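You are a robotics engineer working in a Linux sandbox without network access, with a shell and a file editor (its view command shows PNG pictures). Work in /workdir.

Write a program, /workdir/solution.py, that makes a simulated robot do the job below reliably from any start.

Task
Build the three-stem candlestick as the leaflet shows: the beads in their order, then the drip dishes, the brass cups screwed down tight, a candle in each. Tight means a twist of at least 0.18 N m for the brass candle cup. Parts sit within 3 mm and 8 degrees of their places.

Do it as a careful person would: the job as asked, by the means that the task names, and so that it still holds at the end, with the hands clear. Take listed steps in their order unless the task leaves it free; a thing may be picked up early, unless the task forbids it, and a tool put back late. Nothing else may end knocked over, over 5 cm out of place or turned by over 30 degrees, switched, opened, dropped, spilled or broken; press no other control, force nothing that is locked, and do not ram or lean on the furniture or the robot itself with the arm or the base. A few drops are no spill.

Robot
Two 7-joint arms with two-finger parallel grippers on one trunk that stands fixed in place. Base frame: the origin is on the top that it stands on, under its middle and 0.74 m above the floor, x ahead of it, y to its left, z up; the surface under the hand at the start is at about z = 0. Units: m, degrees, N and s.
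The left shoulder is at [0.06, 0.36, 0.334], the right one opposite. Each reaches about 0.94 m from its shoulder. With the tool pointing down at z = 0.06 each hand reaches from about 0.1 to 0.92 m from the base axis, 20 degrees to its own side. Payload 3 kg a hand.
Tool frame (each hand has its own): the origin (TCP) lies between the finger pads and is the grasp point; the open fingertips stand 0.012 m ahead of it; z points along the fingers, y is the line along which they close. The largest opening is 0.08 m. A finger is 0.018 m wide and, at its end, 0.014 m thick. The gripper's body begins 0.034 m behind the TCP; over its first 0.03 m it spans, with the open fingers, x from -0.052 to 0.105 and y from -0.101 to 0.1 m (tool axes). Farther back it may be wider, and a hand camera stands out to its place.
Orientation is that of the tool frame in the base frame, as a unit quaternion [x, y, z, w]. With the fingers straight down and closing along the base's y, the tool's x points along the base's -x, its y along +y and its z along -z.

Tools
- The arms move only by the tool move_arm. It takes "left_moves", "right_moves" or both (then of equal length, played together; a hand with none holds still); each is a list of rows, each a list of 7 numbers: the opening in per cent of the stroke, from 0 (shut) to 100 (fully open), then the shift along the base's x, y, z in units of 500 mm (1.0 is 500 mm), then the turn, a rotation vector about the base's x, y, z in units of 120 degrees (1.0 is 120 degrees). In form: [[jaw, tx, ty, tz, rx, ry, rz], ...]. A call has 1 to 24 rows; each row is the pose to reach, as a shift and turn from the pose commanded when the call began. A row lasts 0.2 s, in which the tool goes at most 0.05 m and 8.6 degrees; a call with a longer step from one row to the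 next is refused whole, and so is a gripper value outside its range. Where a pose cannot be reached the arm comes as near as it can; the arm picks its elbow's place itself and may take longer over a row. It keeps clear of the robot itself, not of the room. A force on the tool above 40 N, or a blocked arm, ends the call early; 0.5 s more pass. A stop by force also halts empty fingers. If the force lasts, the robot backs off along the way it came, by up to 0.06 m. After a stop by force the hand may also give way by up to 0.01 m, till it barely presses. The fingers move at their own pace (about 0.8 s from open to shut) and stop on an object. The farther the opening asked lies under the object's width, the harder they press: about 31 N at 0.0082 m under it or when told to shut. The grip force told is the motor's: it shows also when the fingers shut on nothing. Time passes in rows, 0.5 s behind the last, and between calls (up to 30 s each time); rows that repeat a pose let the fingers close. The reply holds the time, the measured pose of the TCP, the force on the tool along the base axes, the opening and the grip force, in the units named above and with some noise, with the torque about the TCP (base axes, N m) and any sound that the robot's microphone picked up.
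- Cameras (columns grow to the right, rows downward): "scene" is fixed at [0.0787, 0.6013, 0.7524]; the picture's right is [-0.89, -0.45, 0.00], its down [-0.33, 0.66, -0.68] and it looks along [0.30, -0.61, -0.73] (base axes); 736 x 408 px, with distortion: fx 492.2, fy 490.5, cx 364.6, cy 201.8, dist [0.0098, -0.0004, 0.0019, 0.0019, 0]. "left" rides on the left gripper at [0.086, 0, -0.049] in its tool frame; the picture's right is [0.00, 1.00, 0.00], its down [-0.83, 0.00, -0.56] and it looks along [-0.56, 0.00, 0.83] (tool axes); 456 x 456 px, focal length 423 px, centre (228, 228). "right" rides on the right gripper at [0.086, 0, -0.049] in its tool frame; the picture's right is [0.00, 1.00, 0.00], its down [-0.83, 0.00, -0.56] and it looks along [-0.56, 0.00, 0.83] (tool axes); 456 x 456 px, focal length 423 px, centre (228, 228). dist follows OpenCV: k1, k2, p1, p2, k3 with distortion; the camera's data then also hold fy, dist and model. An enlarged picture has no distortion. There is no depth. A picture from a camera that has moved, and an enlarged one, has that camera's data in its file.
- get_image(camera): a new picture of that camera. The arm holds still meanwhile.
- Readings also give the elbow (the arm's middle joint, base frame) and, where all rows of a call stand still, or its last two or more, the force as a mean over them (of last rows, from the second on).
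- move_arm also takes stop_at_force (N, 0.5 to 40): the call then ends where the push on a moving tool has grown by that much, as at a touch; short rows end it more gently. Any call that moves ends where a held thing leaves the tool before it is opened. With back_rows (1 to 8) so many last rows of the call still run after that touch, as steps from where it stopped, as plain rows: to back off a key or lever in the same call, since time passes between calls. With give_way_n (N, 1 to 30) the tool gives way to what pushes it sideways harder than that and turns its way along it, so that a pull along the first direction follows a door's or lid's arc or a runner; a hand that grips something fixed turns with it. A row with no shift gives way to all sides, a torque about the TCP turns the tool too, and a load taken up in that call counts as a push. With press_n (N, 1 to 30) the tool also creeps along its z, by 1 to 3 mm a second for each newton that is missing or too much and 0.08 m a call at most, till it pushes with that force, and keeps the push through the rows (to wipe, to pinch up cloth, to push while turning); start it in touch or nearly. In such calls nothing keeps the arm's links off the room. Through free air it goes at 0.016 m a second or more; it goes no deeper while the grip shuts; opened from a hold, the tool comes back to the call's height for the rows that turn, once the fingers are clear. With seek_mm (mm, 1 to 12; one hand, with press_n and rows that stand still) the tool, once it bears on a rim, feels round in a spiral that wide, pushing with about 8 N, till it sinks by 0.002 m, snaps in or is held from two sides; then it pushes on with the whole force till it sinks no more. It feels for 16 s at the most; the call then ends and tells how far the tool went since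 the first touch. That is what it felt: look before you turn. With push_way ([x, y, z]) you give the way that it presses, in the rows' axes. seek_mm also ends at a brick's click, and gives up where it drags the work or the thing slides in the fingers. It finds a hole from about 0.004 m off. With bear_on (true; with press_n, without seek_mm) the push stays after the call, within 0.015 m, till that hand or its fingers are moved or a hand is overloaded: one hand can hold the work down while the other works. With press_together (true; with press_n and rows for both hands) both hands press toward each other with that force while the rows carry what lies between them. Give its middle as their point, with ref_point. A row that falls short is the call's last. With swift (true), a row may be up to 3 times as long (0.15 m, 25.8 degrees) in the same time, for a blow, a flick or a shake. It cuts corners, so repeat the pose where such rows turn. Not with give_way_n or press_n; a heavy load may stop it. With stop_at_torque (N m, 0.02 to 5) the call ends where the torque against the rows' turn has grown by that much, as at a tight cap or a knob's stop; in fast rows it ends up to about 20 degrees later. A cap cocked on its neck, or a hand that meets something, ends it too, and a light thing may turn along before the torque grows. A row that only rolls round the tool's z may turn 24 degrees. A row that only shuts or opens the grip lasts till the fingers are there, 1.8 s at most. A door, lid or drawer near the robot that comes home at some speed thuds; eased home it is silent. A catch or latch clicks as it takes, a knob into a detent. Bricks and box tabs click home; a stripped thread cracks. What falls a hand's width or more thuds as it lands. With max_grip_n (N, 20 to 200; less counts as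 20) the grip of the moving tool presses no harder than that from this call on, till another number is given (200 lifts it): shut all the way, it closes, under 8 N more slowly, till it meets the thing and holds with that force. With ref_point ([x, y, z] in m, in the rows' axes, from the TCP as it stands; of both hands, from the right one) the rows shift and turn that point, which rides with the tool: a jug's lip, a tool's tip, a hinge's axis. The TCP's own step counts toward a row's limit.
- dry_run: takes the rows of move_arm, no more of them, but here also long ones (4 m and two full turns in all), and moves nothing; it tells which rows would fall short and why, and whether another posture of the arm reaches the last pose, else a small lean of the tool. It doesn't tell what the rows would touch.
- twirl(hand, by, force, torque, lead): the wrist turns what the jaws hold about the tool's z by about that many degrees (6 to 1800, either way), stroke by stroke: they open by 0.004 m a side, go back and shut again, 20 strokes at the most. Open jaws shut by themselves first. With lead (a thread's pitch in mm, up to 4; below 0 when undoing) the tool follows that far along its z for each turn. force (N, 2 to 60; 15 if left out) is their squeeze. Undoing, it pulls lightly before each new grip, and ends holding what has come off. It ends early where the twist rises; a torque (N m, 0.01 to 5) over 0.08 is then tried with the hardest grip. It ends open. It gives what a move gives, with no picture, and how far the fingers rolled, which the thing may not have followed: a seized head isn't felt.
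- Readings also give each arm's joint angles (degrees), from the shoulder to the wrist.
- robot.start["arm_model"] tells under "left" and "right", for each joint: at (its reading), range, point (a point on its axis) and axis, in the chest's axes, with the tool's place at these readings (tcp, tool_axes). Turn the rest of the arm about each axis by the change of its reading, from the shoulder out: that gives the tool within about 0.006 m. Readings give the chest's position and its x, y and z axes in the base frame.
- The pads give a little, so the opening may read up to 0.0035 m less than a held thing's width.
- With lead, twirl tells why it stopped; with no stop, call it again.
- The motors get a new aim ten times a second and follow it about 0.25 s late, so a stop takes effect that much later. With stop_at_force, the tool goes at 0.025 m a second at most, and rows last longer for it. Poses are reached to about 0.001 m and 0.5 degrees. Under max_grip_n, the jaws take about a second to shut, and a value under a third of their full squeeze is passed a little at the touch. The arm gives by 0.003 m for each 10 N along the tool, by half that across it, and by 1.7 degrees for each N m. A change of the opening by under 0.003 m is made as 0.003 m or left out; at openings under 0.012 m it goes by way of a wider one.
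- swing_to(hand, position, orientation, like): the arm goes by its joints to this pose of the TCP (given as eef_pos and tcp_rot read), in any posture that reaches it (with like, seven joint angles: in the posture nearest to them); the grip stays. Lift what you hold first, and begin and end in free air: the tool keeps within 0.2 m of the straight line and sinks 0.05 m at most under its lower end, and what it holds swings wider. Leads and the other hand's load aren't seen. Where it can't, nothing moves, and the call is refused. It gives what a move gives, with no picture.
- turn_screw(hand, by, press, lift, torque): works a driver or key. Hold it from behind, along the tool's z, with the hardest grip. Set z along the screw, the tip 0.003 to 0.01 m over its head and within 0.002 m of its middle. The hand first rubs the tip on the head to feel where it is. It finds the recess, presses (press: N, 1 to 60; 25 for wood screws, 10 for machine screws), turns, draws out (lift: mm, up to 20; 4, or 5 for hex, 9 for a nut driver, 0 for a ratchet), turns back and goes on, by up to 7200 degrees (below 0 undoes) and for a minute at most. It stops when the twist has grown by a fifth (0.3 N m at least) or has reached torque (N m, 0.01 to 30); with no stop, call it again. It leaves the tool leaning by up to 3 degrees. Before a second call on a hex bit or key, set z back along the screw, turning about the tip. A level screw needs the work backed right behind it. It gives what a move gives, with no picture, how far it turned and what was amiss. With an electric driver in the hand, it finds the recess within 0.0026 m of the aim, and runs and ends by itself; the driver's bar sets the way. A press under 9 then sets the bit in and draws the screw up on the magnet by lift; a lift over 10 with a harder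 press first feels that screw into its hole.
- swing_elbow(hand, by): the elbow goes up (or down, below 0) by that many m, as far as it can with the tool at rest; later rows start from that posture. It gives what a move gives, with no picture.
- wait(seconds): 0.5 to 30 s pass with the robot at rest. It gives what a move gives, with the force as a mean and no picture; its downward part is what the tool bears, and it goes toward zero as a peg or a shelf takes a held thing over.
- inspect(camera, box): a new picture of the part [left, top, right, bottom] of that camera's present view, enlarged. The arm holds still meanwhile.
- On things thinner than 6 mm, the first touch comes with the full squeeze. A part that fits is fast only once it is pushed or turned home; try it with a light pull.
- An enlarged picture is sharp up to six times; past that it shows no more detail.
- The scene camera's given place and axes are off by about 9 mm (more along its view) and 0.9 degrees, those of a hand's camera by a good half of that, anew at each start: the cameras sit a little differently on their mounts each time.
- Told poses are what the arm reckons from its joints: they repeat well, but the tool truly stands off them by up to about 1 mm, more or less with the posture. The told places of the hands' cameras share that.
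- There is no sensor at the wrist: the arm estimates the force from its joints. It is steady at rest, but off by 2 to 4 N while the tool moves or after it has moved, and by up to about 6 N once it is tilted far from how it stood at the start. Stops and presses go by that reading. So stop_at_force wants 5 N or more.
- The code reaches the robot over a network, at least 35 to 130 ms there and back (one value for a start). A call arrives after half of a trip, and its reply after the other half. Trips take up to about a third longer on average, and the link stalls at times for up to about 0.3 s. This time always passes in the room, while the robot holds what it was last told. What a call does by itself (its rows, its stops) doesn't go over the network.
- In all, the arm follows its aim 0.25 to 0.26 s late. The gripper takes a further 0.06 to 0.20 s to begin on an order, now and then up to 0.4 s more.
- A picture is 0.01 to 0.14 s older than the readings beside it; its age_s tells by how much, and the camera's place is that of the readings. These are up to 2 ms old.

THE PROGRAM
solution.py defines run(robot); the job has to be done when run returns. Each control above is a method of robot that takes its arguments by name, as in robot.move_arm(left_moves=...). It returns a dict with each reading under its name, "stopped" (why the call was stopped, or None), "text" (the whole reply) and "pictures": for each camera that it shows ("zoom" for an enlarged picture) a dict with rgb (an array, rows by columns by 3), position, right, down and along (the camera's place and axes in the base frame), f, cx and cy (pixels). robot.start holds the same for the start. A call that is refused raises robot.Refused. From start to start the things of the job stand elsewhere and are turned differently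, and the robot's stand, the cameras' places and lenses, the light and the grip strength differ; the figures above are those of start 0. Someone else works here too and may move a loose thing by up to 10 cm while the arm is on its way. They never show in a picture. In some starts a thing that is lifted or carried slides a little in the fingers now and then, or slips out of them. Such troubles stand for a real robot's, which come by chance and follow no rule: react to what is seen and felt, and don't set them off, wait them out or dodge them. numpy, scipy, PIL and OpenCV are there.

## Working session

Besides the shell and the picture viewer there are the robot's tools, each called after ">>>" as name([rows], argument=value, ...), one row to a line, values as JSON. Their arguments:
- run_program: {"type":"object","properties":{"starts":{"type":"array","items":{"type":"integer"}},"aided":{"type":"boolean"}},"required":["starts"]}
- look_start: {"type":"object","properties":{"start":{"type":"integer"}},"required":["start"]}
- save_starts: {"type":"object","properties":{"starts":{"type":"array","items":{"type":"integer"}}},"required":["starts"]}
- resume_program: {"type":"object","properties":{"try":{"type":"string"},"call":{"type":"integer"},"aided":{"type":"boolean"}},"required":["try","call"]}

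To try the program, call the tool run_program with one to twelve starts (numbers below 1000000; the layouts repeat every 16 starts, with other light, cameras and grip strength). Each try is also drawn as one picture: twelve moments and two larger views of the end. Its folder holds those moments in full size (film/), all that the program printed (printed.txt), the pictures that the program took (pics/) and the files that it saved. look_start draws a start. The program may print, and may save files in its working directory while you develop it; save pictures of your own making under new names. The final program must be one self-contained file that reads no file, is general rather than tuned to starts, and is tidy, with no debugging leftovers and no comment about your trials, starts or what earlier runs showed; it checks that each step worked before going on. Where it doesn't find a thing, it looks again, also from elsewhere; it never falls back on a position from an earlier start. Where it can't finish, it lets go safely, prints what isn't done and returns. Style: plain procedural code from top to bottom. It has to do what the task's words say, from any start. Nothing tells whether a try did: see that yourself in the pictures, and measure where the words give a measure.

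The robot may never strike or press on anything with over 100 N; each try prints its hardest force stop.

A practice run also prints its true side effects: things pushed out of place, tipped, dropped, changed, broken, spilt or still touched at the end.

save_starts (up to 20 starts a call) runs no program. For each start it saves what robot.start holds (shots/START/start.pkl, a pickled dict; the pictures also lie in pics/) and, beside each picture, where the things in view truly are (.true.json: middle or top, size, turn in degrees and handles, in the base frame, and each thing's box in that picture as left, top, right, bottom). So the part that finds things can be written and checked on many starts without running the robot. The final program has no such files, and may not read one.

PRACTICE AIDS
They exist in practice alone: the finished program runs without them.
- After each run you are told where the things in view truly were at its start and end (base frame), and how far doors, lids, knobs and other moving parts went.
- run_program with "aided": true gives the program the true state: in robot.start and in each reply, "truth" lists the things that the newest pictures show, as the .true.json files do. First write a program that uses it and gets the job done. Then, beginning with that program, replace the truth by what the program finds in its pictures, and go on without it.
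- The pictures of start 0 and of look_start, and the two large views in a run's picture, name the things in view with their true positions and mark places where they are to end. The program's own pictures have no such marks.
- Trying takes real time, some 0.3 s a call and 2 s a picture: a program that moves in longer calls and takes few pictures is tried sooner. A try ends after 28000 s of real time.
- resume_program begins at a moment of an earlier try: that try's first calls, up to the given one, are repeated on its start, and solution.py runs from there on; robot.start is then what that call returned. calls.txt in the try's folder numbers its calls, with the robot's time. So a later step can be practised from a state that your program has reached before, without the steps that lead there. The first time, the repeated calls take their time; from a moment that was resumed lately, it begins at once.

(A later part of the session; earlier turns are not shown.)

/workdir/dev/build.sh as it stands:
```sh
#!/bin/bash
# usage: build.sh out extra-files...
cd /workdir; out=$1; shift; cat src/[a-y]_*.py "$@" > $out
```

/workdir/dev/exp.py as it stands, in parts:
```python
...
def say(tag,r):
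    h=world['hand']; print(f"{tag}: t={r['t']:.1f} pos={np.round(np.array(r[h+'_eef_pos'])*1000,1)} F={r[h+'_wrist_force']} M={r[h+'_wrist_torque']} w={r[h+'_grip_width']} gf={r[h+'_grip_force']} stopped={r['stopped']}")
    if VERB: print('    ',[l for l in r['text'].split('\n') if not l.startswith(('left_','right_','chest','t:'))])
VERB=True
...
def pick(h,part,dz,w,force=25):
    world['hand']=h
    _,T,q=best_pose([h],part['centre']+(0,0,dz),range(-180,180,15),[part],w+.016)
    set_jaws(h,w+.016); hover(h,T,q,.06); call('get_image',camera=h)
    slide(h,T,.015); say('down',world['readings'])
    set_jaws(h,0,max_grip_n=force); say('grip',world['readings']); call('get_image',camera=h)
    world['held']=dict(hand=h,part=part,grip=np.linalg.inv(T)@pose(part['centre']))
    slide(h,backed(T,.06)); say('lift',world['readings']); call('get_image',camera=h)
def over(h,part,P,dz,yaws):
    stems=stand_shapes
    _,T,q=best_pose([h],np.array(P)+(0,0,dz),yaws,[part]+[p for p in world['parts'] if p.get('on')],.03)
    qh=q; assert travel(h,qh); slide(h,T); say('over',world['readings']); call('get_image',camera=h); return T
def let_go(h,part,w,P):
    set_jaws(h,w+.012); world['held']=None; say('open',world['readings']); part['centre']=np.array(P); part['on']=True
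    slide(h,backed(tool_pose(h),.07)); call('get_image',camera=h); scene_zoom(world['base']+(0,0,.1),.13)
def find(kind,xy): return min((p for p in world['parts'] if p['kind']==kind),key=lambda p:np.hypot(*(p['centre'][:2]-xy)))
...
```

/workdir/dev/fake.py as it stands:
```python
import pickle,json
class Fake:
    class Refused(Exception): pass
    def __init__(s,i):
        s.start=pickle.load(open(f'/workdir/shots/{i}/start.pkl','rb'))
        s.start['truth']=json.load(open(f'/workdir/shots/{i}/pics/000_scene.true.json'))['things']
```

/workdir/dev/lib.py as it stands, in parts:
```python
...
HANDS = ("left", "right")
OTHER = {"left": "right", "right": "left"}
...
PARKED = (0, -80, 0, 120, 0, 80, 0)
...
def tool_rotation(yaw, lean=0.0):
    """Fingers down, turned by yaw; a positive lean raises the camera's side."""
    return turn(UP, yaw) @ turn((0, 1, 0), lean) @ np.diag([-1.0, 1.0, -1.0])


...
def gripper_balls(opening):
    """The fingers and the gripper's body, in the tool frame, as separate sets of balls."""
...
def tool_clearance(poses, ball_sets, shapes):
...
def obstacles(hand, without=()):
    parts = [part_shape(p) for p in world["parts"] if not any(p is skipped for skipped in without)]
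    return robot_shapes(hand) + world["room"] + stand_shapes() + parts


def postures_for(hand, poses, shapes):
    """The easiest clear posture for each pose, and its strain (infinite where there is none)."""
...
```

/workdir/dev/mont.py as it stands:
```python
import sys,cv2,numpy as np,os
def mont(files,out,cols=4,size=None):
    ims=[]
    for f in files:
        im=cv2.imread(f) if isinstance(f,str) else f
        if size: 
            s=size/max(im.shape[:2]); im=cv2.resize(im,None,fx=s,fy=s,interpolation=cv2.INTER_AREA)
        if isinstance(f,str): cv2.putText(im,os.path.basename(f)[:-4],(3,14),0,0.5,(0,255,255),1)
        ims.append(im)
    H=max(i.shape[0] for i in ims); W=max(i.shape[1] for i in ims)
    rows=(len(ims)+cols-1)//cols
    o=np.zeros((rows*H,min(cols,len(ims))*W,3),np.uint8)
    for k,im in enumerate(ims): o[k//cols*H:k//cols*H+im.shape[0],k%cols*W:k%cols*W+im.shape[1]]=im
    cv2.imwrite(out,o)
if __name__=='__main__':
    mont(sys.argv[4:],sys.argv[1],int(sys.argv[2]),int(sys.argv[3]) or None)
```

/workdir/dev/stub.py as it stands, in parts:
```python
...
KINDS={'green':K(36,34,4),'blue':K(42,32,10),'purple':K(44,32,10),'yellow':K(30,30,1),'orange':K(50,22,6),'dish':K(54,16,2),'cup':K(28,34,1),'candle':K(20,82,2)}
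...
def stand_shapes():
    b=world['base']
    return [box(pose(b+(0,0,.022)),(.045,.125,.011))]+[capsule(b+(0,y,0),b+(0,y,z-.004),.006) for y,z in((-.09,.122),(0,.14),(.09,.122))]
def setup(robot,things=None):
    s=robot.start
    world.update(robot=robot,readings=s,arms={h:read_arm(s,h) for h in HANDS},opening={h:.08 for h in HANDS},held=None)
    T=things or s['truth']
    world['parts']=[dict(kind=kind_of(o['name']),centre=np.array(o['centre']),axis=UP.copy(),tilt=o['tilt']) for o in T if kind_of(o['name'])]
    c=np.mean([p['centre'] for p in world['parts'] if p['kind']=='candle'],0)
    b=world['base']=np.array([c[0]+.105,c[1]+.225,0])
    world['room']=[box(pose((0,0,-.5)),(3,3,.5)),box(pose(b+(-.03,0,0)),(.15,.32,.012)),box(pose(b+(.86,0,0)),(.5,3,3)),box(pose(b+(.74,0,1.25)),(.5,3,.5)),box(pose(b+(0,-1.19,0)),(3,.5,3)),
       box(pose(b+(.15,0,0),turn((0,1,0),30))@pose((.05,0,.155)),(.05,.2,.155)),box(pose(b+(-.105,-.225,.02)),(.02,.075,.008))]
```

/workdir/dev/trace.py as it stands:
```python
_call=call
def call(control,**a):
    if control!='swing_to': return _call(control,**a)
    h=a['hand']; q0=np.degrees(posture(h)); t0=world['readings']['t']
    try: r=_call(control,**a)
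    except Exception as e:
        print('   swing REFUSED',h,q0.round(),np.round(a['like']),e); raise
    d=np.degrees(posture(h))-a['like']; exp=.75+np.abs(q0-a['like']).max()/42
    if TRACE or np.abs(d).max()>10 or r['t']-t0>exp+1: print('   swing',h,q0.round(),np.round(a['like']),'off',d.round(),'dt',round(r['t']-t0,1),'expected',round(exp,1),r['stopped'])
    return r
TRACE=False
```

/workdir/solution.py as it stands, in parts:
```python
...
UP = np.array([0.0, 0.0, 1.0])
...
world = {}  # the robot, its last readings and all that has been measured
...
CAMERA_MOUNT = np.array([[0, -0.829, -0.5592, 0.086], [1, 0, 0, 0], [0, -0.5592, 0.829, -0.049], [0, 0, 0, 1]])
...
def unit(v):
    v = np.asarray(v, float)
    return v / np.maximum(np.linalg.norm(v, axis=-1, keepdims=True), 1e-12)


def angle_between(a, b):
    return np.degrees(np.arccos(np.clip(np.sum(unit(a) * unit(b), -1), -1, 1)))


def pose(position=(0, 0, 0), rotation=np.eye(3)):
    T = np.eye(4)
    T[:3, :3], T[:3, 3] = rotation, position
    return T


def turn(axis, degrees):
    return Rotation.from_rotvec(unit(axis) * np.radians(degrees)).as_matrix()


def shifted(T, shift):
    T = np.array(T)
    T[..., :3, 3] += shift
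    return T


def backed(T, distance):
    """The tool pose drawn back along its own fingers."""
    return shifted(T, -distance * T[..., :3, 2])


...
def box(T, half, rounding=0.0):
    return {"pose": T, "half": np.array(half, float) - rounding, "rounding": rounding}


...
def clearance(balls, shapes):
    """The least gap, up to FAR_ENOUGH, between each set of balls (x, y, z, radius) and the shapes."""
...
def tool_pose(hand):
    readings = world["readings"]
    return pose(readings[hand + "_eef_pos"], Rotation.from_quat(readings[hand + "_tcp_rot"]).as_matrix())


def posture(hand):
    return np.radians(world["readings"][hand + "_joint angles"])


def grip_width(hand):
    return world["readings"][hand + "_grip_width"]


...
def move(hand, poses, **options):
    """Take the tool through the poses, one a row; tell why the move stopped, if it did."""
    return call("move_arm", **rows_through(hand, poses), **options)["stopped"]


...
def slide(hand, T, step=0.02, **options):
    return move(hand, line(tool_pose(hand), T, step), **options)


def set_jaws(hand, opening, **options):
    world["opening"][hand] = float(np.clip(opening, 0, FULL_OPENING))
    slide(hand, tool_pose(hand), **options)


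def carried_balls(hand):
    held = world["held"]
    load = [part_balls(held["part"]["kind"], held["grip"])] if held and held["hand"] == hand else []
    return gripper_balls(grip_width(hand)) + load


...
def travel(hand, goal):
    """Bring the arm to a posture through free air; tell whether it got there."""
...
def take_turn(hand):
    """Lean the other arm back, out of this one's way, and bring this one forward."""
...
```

```bash
cd /workdir
cat > dev/exp3.py <<'E'
def scene_zoom(*a): pass
def truth(names):
    r=call('get_image',camera=world['hand']); print('   ',[(o['name'][:9],o['centre'],o['yaw'],o['tilt']) for o in r.get('truth',[]) if any(n in o['name'] for n in names) and np.hypot(*(np.array(o['centre'][:2])-world['base'][:2]))<.12])
def run(robot):
    global VERB
    setup(robot); b=world['base']; tip=b+(0,0,.14); h='right'; take_turn(h); z=.042; VERB=False
    for kind,xy,dz in (('purple',(.385,.178),.003),('yellow',(.415,-.313),.003),('orange',(.374,.31),.003),('dish',(.236,0),.006)):
        part=find(kind,xy); H=KINDS[kind]['height']; w=2*KINDS[kind]['radius']
        pick(h,part,dz,w)
        T=over(h,part,tip,H/2+dz+.025,(45,60,30,135,-45))
        z+=H; zt=max(z-H/2+dz+.001,tip[2]-.029)
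        slide(h,pose(np.r_[tip[:2],zt],T[:3,:3]),.005,stop_at_force=8); say('thread',world['readings']); call('get_image',camera=h)
        let_go(h,part,w,np.r_[tip[:2],z-H/2]); truth([kind,'base'])
    part=find('cup',(.314,.356)); pick(h,part,.010,.028)
    T=over(h,part,tip,.027+.012,(60,30,0,-45))
    slide(h,shifted(T,(0,0,-.03)),.003,stop_at_force=6); say('touch',world['readings']); truth(['cup','base'])
    r=call('twirl',hand=h,by=1300,force=15,torque=.25,lead=1.25); say('twirl',r); truth(['cup','base'])
    r=call('twirl',hand=h,by=400,force=15,torque=.25,lead=1.25); say('twirl',r); print(r['text'][-200:]); truth(['cup','base'])
    set_jaws(h,0,max_grip_n=200); say('grip',world['readings']); T0=tool_pose(h)
    for a in range(2,30,2):
        move(h,np.array([T0@pose(rotation=turn(UP,a))]*3)); r=world['readings']
        print(a,r[h+'_wrist_torque'],r[h+'_wrist_force'],r['stopped']); truth(['cup','base'])
        if r[h+'_wrist_torque'][2]>.55: break
    set_jaws(h,.045); say('open',world['readings']); slide(h,backed(tool_pose(h),.07)); world['held']=None; part['centre']=b+(0,0,.149); part['on']=True
    h='left'; take_turn(h); VERB=True
    part=find('candle',(.28,-.175)); pick(h,part,.015,.02); slide(h,backed(tool_pose(h),.03))
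    T=over(h,part,b+(0,0,.166),.056+.012,(45,60,30,135,-45))
    slide(h,shifted(T,(0,0,-.045)),.003,stop_at_force=6); say('touch',world['readings']); truth(['candle'])
    slide(h,shifted(T,(0,0,-.045)),.003,stop_at_force=12); say('touch2',world['readings']); truth(['candle'])
    let_go(h,part,.02,b+(0,0,.19)); truth(['candle'])
E
dev/build.sh solution.py dev/stub.py dev/trace.py dev/exp.py dev/exp3.py
```

```text
(no output)
```

>>> run_program(starts=[2], aided=true)

```text
start 2: the program crashed; ended at 46 s after 40 calls; force stops 1, the hardest at 40 N; side effects: none; picture: runs/017_start2/film.png
truly, at the start (base frame, m): green barrel bead middle [0.485, 0.258, 0.029], turned 21.0 degrees; blue round bead middle [0.483, -0.131, 0.028], turned -158.0 degrees; drip dish middle [0.217, 0.094, 0.02], turned 36.0 degrees; purple spindle bead middle [0.385, 0.178, 0.028], turned -118.0 degrees; yellow drum bead middle [0.415, -0.313, 0.027], turned -163.0 degrees; orange disc bead middle [0.374, 0.31, 0.023], turned -173.0 degrees; drip dish middle [0.236, 0.0, 0.02], turned -113.0 degrees; green barrel bead middle [0.518, -0.024, 0.018], turned 90.0 degrees; blue round bead middle [0.527, 0.164, 0.02], turned -55.0 degrees; drip dish middle [0.172, -0.174, 0.008], turned 127.0 degrees; red candle middle [0.28, -0.175, 0.053], turned -90.0 degrees; red candle middle [0.28, -0.225, 0.053], turned -90.0 degrees; red candle middle [0.28, -0.275, 0.053], turned -90.0 degrees; brass candle cup middle [0.313, 0.147, 0.026], turned 32.0 degrees; brass candle cup middle [0.314, 0.356, 0.017], turned 92.0 degrees; brass candle cup middle [0.227, 0.288, 0.026], turned -6.0 degrees
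truly, at the end (base frame, m): green barrel bead middle [0.485, 0.258, 0.029], turned 20.0 degrees; blue round bead middle [0.483, -0.131, 0.028], turned -158.0 degrees; drip dish middle [0.217, 0.094, 0.02], turned 36.0 degrees; purple spindle bead middle [0.386, 0.0, 0.058], turned 122.0 degrees; yellow drum bead middle [0.415, -0.312, 0.027], turned -169.0 degrees; orange disc bead middle [0.374, 0.31, 0.023], turned -173.0 degrees; drip dish middle [0.236, 0.0, 0.02], turned -114.0 degrees; green barrel bead middle [0.518, -0.024, 0.018], turned 90.0 degrees; blue round bead middle [0.527, 0.164, 0.02], turned -55.0 degrees; drip dish middle [0.172, -0.174, 0.008], turned 127.0 degrees; red candle middle [0.28, -0.175, 0.053], turned -90.0 degrees; brass candle cup middle [0.315, 0.148, 0.026], turned 18.0 degrees; brass candle cup middle [0.314, 0.356, 0.017], turned 92.0 degrees; brass candle cup middle [0.229, 0.286, 0.026], turned -55.0 degrees; candlestick base middle [0.385, 0.0, 0.076], turned -90.0 degrees; candlestick board middle [0.355, 0.0, 0.014], turned -90.0 degrees
down: t=12.2 pos=[385.1 177.9  32.4] F=[0.5, 0.6, -0.1] M=[0.06, 0.07, -0.01] w=0.0601 gf=0.1 stopped=None
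grip: t=13.9 pos=[385.2 178.1  31.6] F=[0.5, 2.3, -0.8] M=[-0.2, -0.01, -0.01] w=0.0437 gf=22.4 stopped=None
lift: t=15.2 pos=[384.8 177.4  90.7] F=[-0.1, -0.4, 0.3] M=[-0.05, 0.02, 0.13] w=0.0437 gf=22.1 stopped=None
over: t=20.6 pos=[384.2  -0.  183.8] F=[-0.2, 0.9, -0.4] M=[0.02, -0.1, -0.01] w=0.0437 gf=22.3 stopped=None
thread: t=24.4 pos=[384.9   0.4 110.3] F=[-0.9, 1.8, 0.1] M=[-0.12, -0.22, 0.05] w=0.0437 gf=22.0 stopped=None
open: t=25.6 pos=[3.849e+02 3.000e-01 1.104e+02] F=[-0.9, 1.9, 0.8] M=[-0.12, -0.23, 0.05] w=0.0558 gf=0.1 stopped=None
    [('purple sp', [0.386, 0.0, 0.058], 122.0, 0)]
   swing right [ 15.  -2.  13. 151.   1.  31.  12.] [-12.   2.  18. 163.  -2.  15.   9.] off [ 16.  -0. -16.  -0.   2.   0.  -1.] dt 1.6 expected 1.4 None
down: t=33.5 pos=[ 415.2 -312.3   30.1] F=[1.2, 0.4, -1.1] M=[-0.12, 0.03, 0.08] w=0.0456 gf=0.0 stopped=None
grip: t=35.1 pos=[ 415.2 -312.3   30.2] F=[1.2, 0.4, -1.0] M=[-0.12, 0.01, 0.08] w=0.0293 gf=22.7 stopped=None
lift: t=36.5 pos=[ 414.5 -313.4   89.7] F=[0.0, 0.6, 0.0] M=[-0.04, -0.01, 0.0] w=0.0168 gf=0.0 stopped=stopped in row 3 (right hand): the held thing left the tool; the commanded pose is now the measured one
over: t=40.6 pos=[385.2  -0.7 183.7] F=[-1.1, 2.1, -1.4] M=[-0.14, -0.33, -0.14] w=0.0 gf=16.0 stopped=None
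thread: t=42.9 pos=[385.8  -0.8 153. ] F=[1.9, -0.5, 0.6] M=[-0.01, -0.04, 0.06] w=0.0 gf=0.1 stopped=stopped in row 8 (right hand): the force on the tool passed its limit at 40 N (the readings are from after the stop); the commanded pose is now the measured one
open: t=44.2 pos=[385.8  -0.9 153. ] F=[1.9, -0.2, -0.2] M=[-0.01, -0.03, 0.06] w=0.0425 gf=0.1 stopped=None
    []
Traceback (most recent call last):
  File "solution.py", line 531, in run
    pick(h,part,dz,w)
    ~~~~^^^^^^^^^^^^^
  File "solution.py", line 494, in pick
    _,T,q=best_pose([h],part['centre']+(0,0,dz),range(-180,180,15),[part],w+.016)
    ^^^^^
ValueError: not enough values to unpack (expected 3, got 0)
```

```bash
cd /workdir && d=$(ls -d runs/* | tail -1); grep -v "joints allow" $d/printed.txt | cut -c1-240; python3 dev/mont.py view/a.png 9 200 $(ls $d/pics/*.png | tail -n +4)
```

```text
down: t=12.2 pos=[385.1 177.9  32.4] F=[0.5, 0.6, -0.1] M=[0.06, 0.07, -0.01] w=0.0601 gf=0.1 stopped=None
grip: t=13.9 pos=[385.2 178.1  31.6] F=[0.5, 2.3, -0.8] M=[-0.2, -0.01, -0.01] w=0.0437 gf=22.4 stopped=None
lift: t=15.2 pos=[384.8 177.4  90.7] F=[-0.1, -0.4, 0.3] M=[-0.05, 0.02, 0.13] w=0.0437 gf=22.1 stopped=None
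over: t=20.6 pos=[384.2  -0.  183.8] F=[-0.2, 0.9, -0.4] M=[0.02, -0.1, -0.01] w=0.0437 gf=22.3 stopped=None
thread: t=24.4 pos=[384.9   0.4 110.3] F=[-0.9, 1.8, 0.1] M=[-0.12, -0.22, 0.05] w=0.0437 gf=22.0 stopped=None
open: t=25.6 pos=[3.849e+02 3.000e-01 1.104e+02] F=[-0.9, 1.9, 0.8] M=[-0.12, -0.23, 0.05] w=0.0558 gf=0.1 stopped=None
    [('purple sp', [0.386, 0.0, 0.058], 122.0, 0)]
   swing right [ 15.  -2.  13. 151.   1.  31.  12.] [-12.   2.  18. 163.  -2.  15.   9.] off [ 16.  -0. -16.  -0.   2.   0.  -1.] dt 1.6 expected 1.4 None
down: t=33.5 pos=[ 415.2 -312.3   30.1] F=[1.2, 0.4, -1.1] M=[-0.12, 0.03, 0.08] w=0.0456 gf=0.0 stopped=None
grip: t=35.1 pos=[ 415.2 -312.3   30.2] F=[1.2, 0.4, -1.0] M=[-0.12, 0.01, 0.08] w=0.0293 gf=22.7 stopped=None
lift: t=36.5 pos=[ 414.5 -313.4   89.7] F=[0.0, 0.6, 0.0] M=[-0.04, -0.01, 0.0] w=0.0168 gf=0.0 stopped=stopped in row 3 (right hand): the held thing left the tool; the commanded pose is now the measured one
over: t=40.6 pos=[385.2  -0.7 183.7] F=[-1.1, 2.1, -1.4] M=[-0.14, -0.33, -0.14] w=0.0 gf=16.0 stopped=None
thread: t=42.9 pos=[385.8  -0.8 153. ] F=[1.9, -0.5, 0.6] M=[-0.01, -0.04, 0.06] w=0.0 gf=0.1 stopped=stopped in row 8 (right hand): the force on the tool passed its limit at 40 N (the readings are from after the stop); the commanded pose i
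open: t=44.2 pos=[385.8  -0.9 153. ] F=[1.9, -0.2, -0.2] M=[-0.01, -0.03, 0.06] w=0.0425 gf=0.1 stopped=None
    []
Traceback (most recent call last):
  File "solution.py", line 531, in run
    pick(h,part,dz,w)
    ~~~~^^^^^^^^^^^^^
  File "solution.py", line 494, in pick
    _,T,q=best_pose([h],part['centre']+(0,0,dz),range(-180,180,15),[part],w+.016)
    ^^^^^
ValueError: not enough values to unpack (expected 3, got 0)
```

```bash
cd /workdir
cat > dev/t2.py <<'E'
exec(open('dev/lib.py').read())
from fake import Fake
import time
np.set_printoptions(precision=3,suppress=True,linewidth=200)
r=Fake(2); setup(r)
for h in HANDS:
    world['readings'][OTHER[h]+'_joint angles']=list(PARKED)
    part=find('orange',(.374,.31))
    T=np.array([pose(part['centre']+(0,0,.003),tool_rotation(y,0)) for y in range(-180,180,30)]); sh=obstacles(h,[part])
    q,c=postures_for(h,T,sh); g=tool_clearance(T,gripper_balls(.066),sh); print(h,c,g)
E
python3 dev/t2.py
```

```text
left [0.341 0.343 0.347 0.351 0.35  0.346 0.341 0.348 0.356 0.349 0.303 0.33 ] [0.001 0.001 0.001 0.001 0.001 0.001 0.001 0.001 0.001 0.001 0.001 0.001]
right [0.058 0.058 0.063 0.206   inf 0.084 0.059 0.058 0.058 0.058 0.058 0.058] [0.001 0.001 0.001 0.001 0.001 0.001 0.001 0.001 0.001 0.001 0.001 0.001]
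```

```bash
cd /workdir && cat > src/f_view.py <<'E'


# ------------------------------------------------------------------ pictures

def picture(hand, region=None):
    """A picture of the hand's camera, or a region of it enlarged."""
    reply = call("inspect", camera=hand, box=region) if region else call("get_image", camera=hand)
    data = reply["pictures"]["zoom" if region else hand]
    axes = Rotation.from_matrix(np.column_stack([data["right"], data["down"], data["along"]])).as_matrix()
    return {"hand": hand, "rgb": data["rgb"], "told": pose(data["position"], axes), "f": data["f"],
            "middle": np.array([data["cx"], data["cy"]]) - 0.5, "tool": tool_pose(hand), "opening": grip_width(hand)}


def camera_pose(view):
    return view["told"] @ world["mount error"][view["hand"]]


def project(view, points):
    T = camera_pose(view)
    local = (points - T[:3, 3]) @ T[:3, :3]
    return view["middle"] + view["f"] * local[..., :2] / np.maximum(local[..., 2:], 1e-3)


def rays(view, pixels):
    flat = (np.asarray(pixels, float) - view["middle"]) / view["f"]
    return unit(np.concatenate([flat, np.ones_like(flat[..., :1])], -1) @ camera_pose(view)[:3, :3].T)


def at_height(view, pixels, height):
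    """Where the pixels' rays meet a level plane."""
    eye, along = camera_pose(view)[:3, 3], rays(view, pixels)
    return eye + along * (height - eye[2]) / np.minimum(along[..., 2:], -1e-3)


def close_up(wide, point, reach):
    """An enlarged picture of what lies within reach of a point; None if that is out of view."""
    size = wide["rgb"].shape[0]
    middle = project(wide, point)
    if not (0 < middle.min() and middle.max() < size):
        return None
    half = int(np.clip(reach * wide["f"] / np.linalg.norm(point - wide["told"][:3, 3]), size / 12, size / 2 - 1))
    left, top = (int(v) for v in np.clip(middle - half, 0, size - 2 * half))
    return picture(wide["hand"], [left, top, left + 2 * half, top + 2 * half])


def look_at(hand, target, distance, wish):
    """A picture of the target from where `wish`, a cost of the viewing direction, is low; None if there is no way."""
    turns = np.array([tool_rotation(yaw, lean) for yaw in range(0, 360, 20) for lean in (-15, 0, 18, 34, 52)])
    directions = turns @ CAMERA_MOUNT[:3, 2]
    poses = np.array([pose(target - distance * d - R @ CAMERA_MOUNT[:3, 3], R) for R, d in zip(turns, directions)])
    shapes = obstacles(hand)
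    sight = target - np.linspace(0.05, distance, 16)[:, None] * directions[:, None]
    blocked = clearance(np.concatenate([sight, np.full((len(sight), 16, 1), 0.012)], 2), shapes) < 0
    free = np.flatnonzero(tool_clearance(poses, carried_balls(hand), shapes) > 0.015)
    if len(free) == 0:
        return None
    q, cost = postures_for(hand, poses[free], shapes)
    cost += (wish(directions) + 2 * blocked)[free] + 0.15 * np.abs(q - posture(hand)).max(1)
    for i in np.argsort(cost)[:4]:
        if np.isfinite(cost[i]) and travel(hand, q[i]):
            return picture(hand)
    return None


def from_above(directions):
    return angle_between(directions, -UP) / 12


def unlike(views):
    """The wish for a slanting view from another side than those so far."""
    def wish(directions):
        cost = np.abs(angle_between(directions, -UP) - 34) / 25
        for view in views:
            cost += np.clip(58 - angle_between(directions, view["told"][:3, 2]), 0, None) ** 2 / 900
        return cost
    return wish
E
cat > dev/collect.py <<'E'
import pickle,time
DATA=[]
def keep(v,**kw):
    if v is not None: DATA.append(dict(v,rgb=cv2.imencode('.png',v['rgb'])[1],q=posture(v['hand']),**kw))
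def run(robot):
    setup(robot); b=world['base']; world['mount error']={h:np.eye(4) for h in HANDS}
    tips=[b+(0,y,z) for y,z in((-.09,.122),(0,.14),(.09,.122))]
    todo=list(world['parts'])
    try:
      for h,s in (('left',1),('right',-1)):
        take_turn(h)
        for t in ((.38,-.04,0),(.4,-.25*s,0),(.15,-.17*s,0),(.15,.17*s,0),(.4,.25*s,0))[::1 if s==1 else 2]:
            v=look_at(h,np.array(t),.53,from_above); keep(v,tag='survey'); print('survey',h,t,v and v['told'][:3,2:].T.round(2).tolist(),world['readings']['t'])
        views=[]
        for d in (.3,.26,.3,.26,.34):
            v=look_at(h,tips[1]-(0,0,.02),d,unlike(views))
            if v is None: print('no cal view'); continue
            views.append(v); keep(v,tag='cal'); print('cal',h,v['told'][:3,2:].T.round(2).tolist(),world['readings']['t'])
            for i,t in enumerate(tips): keep(close_up(v,t,.02),tag='tip',tip=i,view=len(views))
        mine=sorted([p for p in todo if p['centre'][1]*s<0 or s<0],key=lambda p:p['centre'][1])
        for p in mine:
            views=[]
            for k in range(3):
                v=look_at(h,p['centre'],.21,unlike(views))
                if v is None: print('no view',h,p); break
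                views.append(v); keep(v,tag='near',kind=p['kind'],centre=p['centre'],tilt=p['tilt'])
                keep(close_up(v,p['centre'],.055 if p['kind']=='candle' else .042),tag='part',kind=p['kind'],centre=p['centre'],tilt=p['tilt'])
            print(h,p['kind'],p['centre'],[np.round(v['told'][:3,2],2).tolist() for v in views],world['readings']['t'])
            if len(views)>1: todo=[o for o in todo if o is not p]
    finally:
      pickle.dump(dict(data=DATA,truth=robot.start['truth'],base=b),open('data.pkl','wb'))
E
python3 - <<'E'
s=open('/workdir/dev/stub.py').read()
s=s.replace("box(pose(b+(0,0,.022)),(.045,.125,.011))","box(pose(b+(0,0,.027)),(.045,.13,.015))").replace("b+(.15,0,0)","b+(.135,0,0)").replace("(.05,.2,.155)","(.05,.24,.155)")
open('/workdir/dev/stub.py','w').write(s)
E
dev/build.sh solution.py dev/stub.py dev/trace.py dev/collect.py
```

```text
(no output)
```

>>> run_program(starts=[13], aided=true)

```text
start 13: the program ran to its end; ended at 284 s after 228 calls; force stops 0; side effects: none; picture: runs/018_start13/film.png
truly, at the start (base frame, m): green barrel bead middle [0.4, 0.27, 0.029], turned -90.0 degrees; blue round bead middle [0.296, -0.183, 0.028], turned 147.0 degrees; drip dish middle [0.22, 0.09, 0.02], turned -90.0 degrees; purple spindle bead middle [0.325, 0.19, 0.028], turned -90.0 degrees; yellow drum bead middle [0.475, -0.278, 0.015], turned -91.0 degrees; orange disc bead middle [0.325, 0.27, 0.023], turned -90.0 degrees; drip dish middle [0.158, 0.006, 0.017], turned 106.0 degrees; green barrel bead middle [0.417, -0.045, 0.029], turned 64.0 degrees; blue round bead middle [0.421, 0.092, 0.028], turned -64.0 degrees; drip dish middle [0.131, -0.147, 0.008], turned 140.0 degrees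; red candle middle [0.23, -0.175, 0.053], turned -90.0 degrees; red candle middle [0.23, -0.225, 0.053], turned -90.0 degrees; red candle middle [0.23, -0.275, 0.053], turned -90.0 degrees; brass candle cup middle [0.087, 0.114, 0.014], turned 3.0 degrees; brass candle cup middle [0.044, 0.248, 0.014], turned 168.0 degrees; brass candle cup middle [0.271, 0.267, 0.026], turned -160.0 degrees
truly, at the end (base frame, m): green barrel bead middle [0.4, 0.27, 0.029], turned -90.0 degrees; blue round bead middle [0.296, -0.183, 0.028], turned 147.0 degrees; drip dish middle [0.22, 0.09, 0.02], turned -90.0 degrees; purple spindle bead middle [0.325, 0.19, 0.028], turned -90.0 degrees; orange disc bead middle [0.325, 0.27, 0.023], turned -90.0 degrees; drip dish middle [0.158, 0.006, 0.017], turned 106.0 degrees; green barrel bead middle [0.417, -0.045, 0.029], turned 64.0 degrees; blue round bead middle [0.421, 0.092, 0.028], turned -64.0 degrees; drip dish middle [0.131, -0.147, 0.008], turned 140.0 degrees; red candle middle [0.23, -0.175, 0.053], turned -90.0 degrees; brass candle cup middle [0.087, 0.114, 0.014], turned 3.0 degrees; brass candle cup middle [0.044, 0.248, 0.014], turned 168.0 degrees; brass candle cup middle [0.271, 0.267, 0.026], turned -160.0 degrees; orange t-shirt middle [0.314, 0.582, 0.032], its own corners (two of the hem, then the upper outer ends) [[0.309, 0.661, 0.001], [0.319, 0.589, 0.001], [0.216, 0.532, 0.001], [0.391, 0.637, 0.001]], the middle of its top edge [0.292, 0.498, 0.005], 21% lying open; candlestick base middle [0.335, 0.0, 0.076], turned -90.0 degrees; candlestick board middle [0.305, 0.0, 0.014], turned -90.0 degrees
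], [0.29, 0.16, 0.51]] 26.2
cal left [[0.53, 0.19, -0.83], [0.18, -0.06, 0.37]] 29.2
cal left [[-0.1, -0.55, -0.83], [0.36, 0.14, 0.34]] 33.8
cal left [[-0.43, 0.36, -0.83], [0.46, -0.11, 0.37]] 38.0
cal left [[-0.71, -0.26, -0.66], [0.52, 0.07, 0.29]] 40.4
cal left [[-0.13, 0.75, -0.65], [0.38, -0.25, 0.34]] 43.3
left yellow [ 0.475 -0.278  0.015] [[-0.57, 0.0, -0.82], [0.43, -0.36, -0.83], [0.43, 0.36, -0.83]] 56.4
left candle [ 0.23  -0.275  0.053] [[-0.28, -0.49, -0.83], [-0.43, 0.36, -0.83], [-0.76, 0.0, -0.65]] 66.1
left candle [ 0.23  -0.225  0.053] [[-0.53, 0.19, -0.83], [0.1, -0.56, -0.83], [0.56, -0.0, -0.83]] 77.5
left blue [ 0.296 -0.183  0.028] [[0.56, 0.0, -0.83], [-0.1, -0.55, -0.83], [-0.43, 0.36, -0.83]] 86.5
left candle [ 0.23  -0.175  0.053] [[-0.43, 0.36, -0.83], [-0.1, -0.56, -0.83], [0.56, 0.0, -0.83]] 96.5
left dish [ 0.131 -0.147  0.008] [[-0.28, -0.49, -0.83], [-0.53, 0.19, -0.82], [0.26, 0.1, -0.96]] 115.9
left green [ 0.417 -0.045  0.029] [[0.56, 0.0, -0.83], [-0.28, -0.48, -0.83], [-0.43, 0.36, -0.83]] 127.7
survey right (0.38, -0.04, 0) [[-0.22, -0.18, -0.96], [0.49, 0.05, 0.51]] 142.0
survey right (0.15, 0.17, 0) [[0.0, -0.0, -1.0], [0.15, 0.17, 0.53]] 148.0
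survey right (0.4, -0.25, 0) [[0.0, 0.0, -1.0], [0.4, -0.25, 0.53]] 150.4
cal right [[-0.1, 0.56, -0.83], [0.36, -0.17, 0.37]] 152.8
cal right [[-0.43, -0.36, -0.83], [0.45, 0.09, 0.34]] 156.9
cal right [[0.53, -0.19, -0.83], [0.18, 0.06, 0.37]] 164.3
cal right [[0.43, 0.36, -0.83], [0.22, -0.09, 0.34]] 167.5
cal right [[-0.71, 0.26, -0.65], [0.58, -0.09, 0.34]] 172.4
right dish [0.158 0.006 0.017] [[-0.53, 0.19, -0.83], [-0.58, -0.49, -0.65], [0.28, 0.0, -0.96]] 189.1
right dish [0.22 0.09 0.02] [[-0.43, 0.36, -0.83], [-0.28, -0.48, -0.83], [0.28, 0.49, -0.83]] 207.2
right blue [0.421 0.092 0.028] [[0.43, 0.36, -0.83], [-0.53, 0.19, -0.83], [-0.1, -0.55, -0.83]] 217.3
right cup [0.087 0.114 0.014] [[-0.29, -0.1, -0.95], [-0.23, 0.2, -0.95], [0.0, -0.0, -1.0]] 229.5
right purple [0.325 0.19  0.028] [[0.28, 0.49, -0.83], [-0.56, -0.0, -0.83], [-0.1, -0.55, -0.83]] 238.7
right cup [0.044 0.248 0.014] [[-0.2, 0.26, -0.94], [-0.2, 0.26, -0.94], [-0.2, 0.26, -0.94]] 251.4
right cup [0.271 0.267 0.026] [[-0.1, 0.55, -0.83], [-0.53, -0.19, -0.82], [0.1, -0.55, -0.83]] 264.2
right green [0.4   0.27  0.029] [[-0.28, -0.49, -0.83], [-0.28, 0.49, -0.83], [0.53, 0.2, -0.83]] 274.1
right orange [0.325 0.27  0.023] [[0.53, 0.2, -0.83], [-0.43, 0.36, -0.83], [-0.28, -0.49, -0.83]] 283.3
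```

```bash
cd /workdir && d=$(ls -d runs/* | tail -1); cat $d/printed.txt | cut -c1-200
```

```text
survey left (0.38, -0.04, 0) [[-0.22, -0.18, -0.96], [0.49, 0.05, 0.51]] 8.3
survey left (0.4, -0.25, 0) [[-0.01, 0.0, -1.0], [0.4, -0.25, 0.53]] 10.1
survey left (0.15, -0.17, 0) [[0.01, -0.0, -1.0], [0.15, -0.17, 0.53]] 13.2
survey left (0.15, 0.17, 0) [[-0.0, -0.01, -1.0], [0.15, 0.17, 0.53]] 20.5
survey left (0.4, 0.25, 0) [[0.21, 0.18, -0.96], [0.29, 0.16, 0.51]] 26.2
cal left [[0.53, 0.19, -0.83], [0.18, -0.06, 0.37]] 29.2
cal left [[-0.1, -0.55, -0.83], [0.36, 0.14, 0.34]] 33.8
cal left [[-0.43, 0.36, -0.83], [0.46, -0.11, 0.37]] 38.0
cal left [[-0.71, -0.26, -0.66], [0.52, 0.07, 0.29]] 40.4
cal left [[-0.13, 0.75, -0.65], [0.38, -0.25, 0.34]] 43.3
left yellow [ 0.475 -0.278  0.015] [[-0.57, 0.0, -0.82], [0.43, -0.36, -0.83], [0.43, 0.36, -0.83]] 56.4
left candle [ 0.23  -0.275  0.053] [[-0.28, -0.49, -0.83], [-0.43, 0.36, -0.83], [-0.76, 0.0, -0.65]] 66.1
left candle [ 0.23  -0.225  0.053] [[-0.53, 0.19, -0.83], [0.1, -0.56, -0.83], [0.56, -0.0, -0.83]] 77.5
left blue [ 0.296 -0.183  0.028] [[0.56, 0.0, -0.83], [-0.1, -0.55, -0.83], [-0.43, 0.36, -0.83]] 86.5
left candle [ 0.23  -0.175  0.053] [[-0.43, 0.36, -0.83], [-0.1, -0.56, -0.83], [0.56, 0.0, -0.83]] 96.5
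left dish [ 0.131 -0.147  0.008] [[-0.28, -0.49, -0.83], [-0.53, 0.19, -0.82], [0.26, 0.1, -0.96]] 115.9
left green [ 0.417 -0.045  0.029] [[0.56, 0.0, -0.83], [-0.28, -0.48, -0.83], [-0.43, 0.36, -0.83]] 127.7
survey right (0.38, -0.04, 0) [[-0.22, -0.18, -0.96], [0.49, 0.05, 0.51]] 142.0
survey right (0.15, 0.17, 0) [[0.0, -0.0, -1.0], [0.15, 0.17, 0.53]] 148.0
survey right (0.4, -0.25, 0) [[0.0, 0.0, -1.0], [0.4, -0.25, 0.53]] 150.4
cal right [[-0.1, 0.56, -0.83], [0.36, -0.17, 0.37]] 152.8
cal right [[-0.43, -0.36, -0.83], [0.45, 0.09, 0.34]] 156.9
cal right [[0.53, -0.19, -0.83], [0.18, 0.06, 0.37]] 164.3
cal right [[0.43, 0.36, -0.83], [0.22, -0.09, 0.34]] 167.5
cal right [[-0.71, 0.26, -0.65], [0.58, -0.09, 0.34]] 172.4
right dish [0.158 0.006 0.017] [[-0.53, 0.19, -0.83], [-0.58, -0.49, -0.65], [0.28, 0.0, -0.96]] 189.1
right dish [0.22 0.09 0.02] [[-0.43, 0.36, -0.83], [-0.28, -0.48, -0.83], [0.28, 0.49, -0.83]] 207.2
right blue [0.421 0.092 0.028] [[0.43, 0.36, -0.83], [-0.53, 0.19, -0.83], [-0.1, -0.55, -0.83]] 217.3
right cup [0.087 0.114 0.014] [[-0.29, -0.1, -0.95], [-0.23, 0.2, -0.95], [0.0, -0.0, -1.0]] 229.5
right purple [0.325 0.19  0.028] [[0.28, 0.49, -0.83], [-0.56, -0.0, -0.83], [-0.1, -0.55, -0.83]] 238.7
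right cup [0.044 0.248 0.014] [[-0.2, 0.26, -0.94], [-0.2, 0.26, -0.94], [-0.2, 0.26, -0.94]] 251.4
right cup [0.271 0.267 0.026] [[-0.1, 0.55, -0.83], [-0.53, -0.19, -0.82], [0.1, -0.55, -0.83]] 264.2
right green [0.4   0.27  0.029] [[-0.28, -0.49, -0.83], [-0.28, 0.49, -0.83], [0.53, 0.2, -0.83]] 274.1
right orange [0.325 0.27  0.023] [[0.53, 0.2, -0.83], [-0.43, 0.36, -0.83], [-0.28, -0.49, -0.83]] 283.3
```

```bash
cd /workdir && sed -i "s/^DATA=\[\]/DATA=[]\ndef print(*a): open('log.txt','a').write(' '.join(map(str,a))+'\\\\n')/" dev/collect.py && head -4 dev/collect.py && dev/build.sh solution.py dev/stub.py dev/trace.py dev/collect.py
```

```text
import pickle,time
DATA=[]
def print(*a): open('log.txt','a').write(' '.join(map(str,a))+'\n')
def keep(v,**kw):
```

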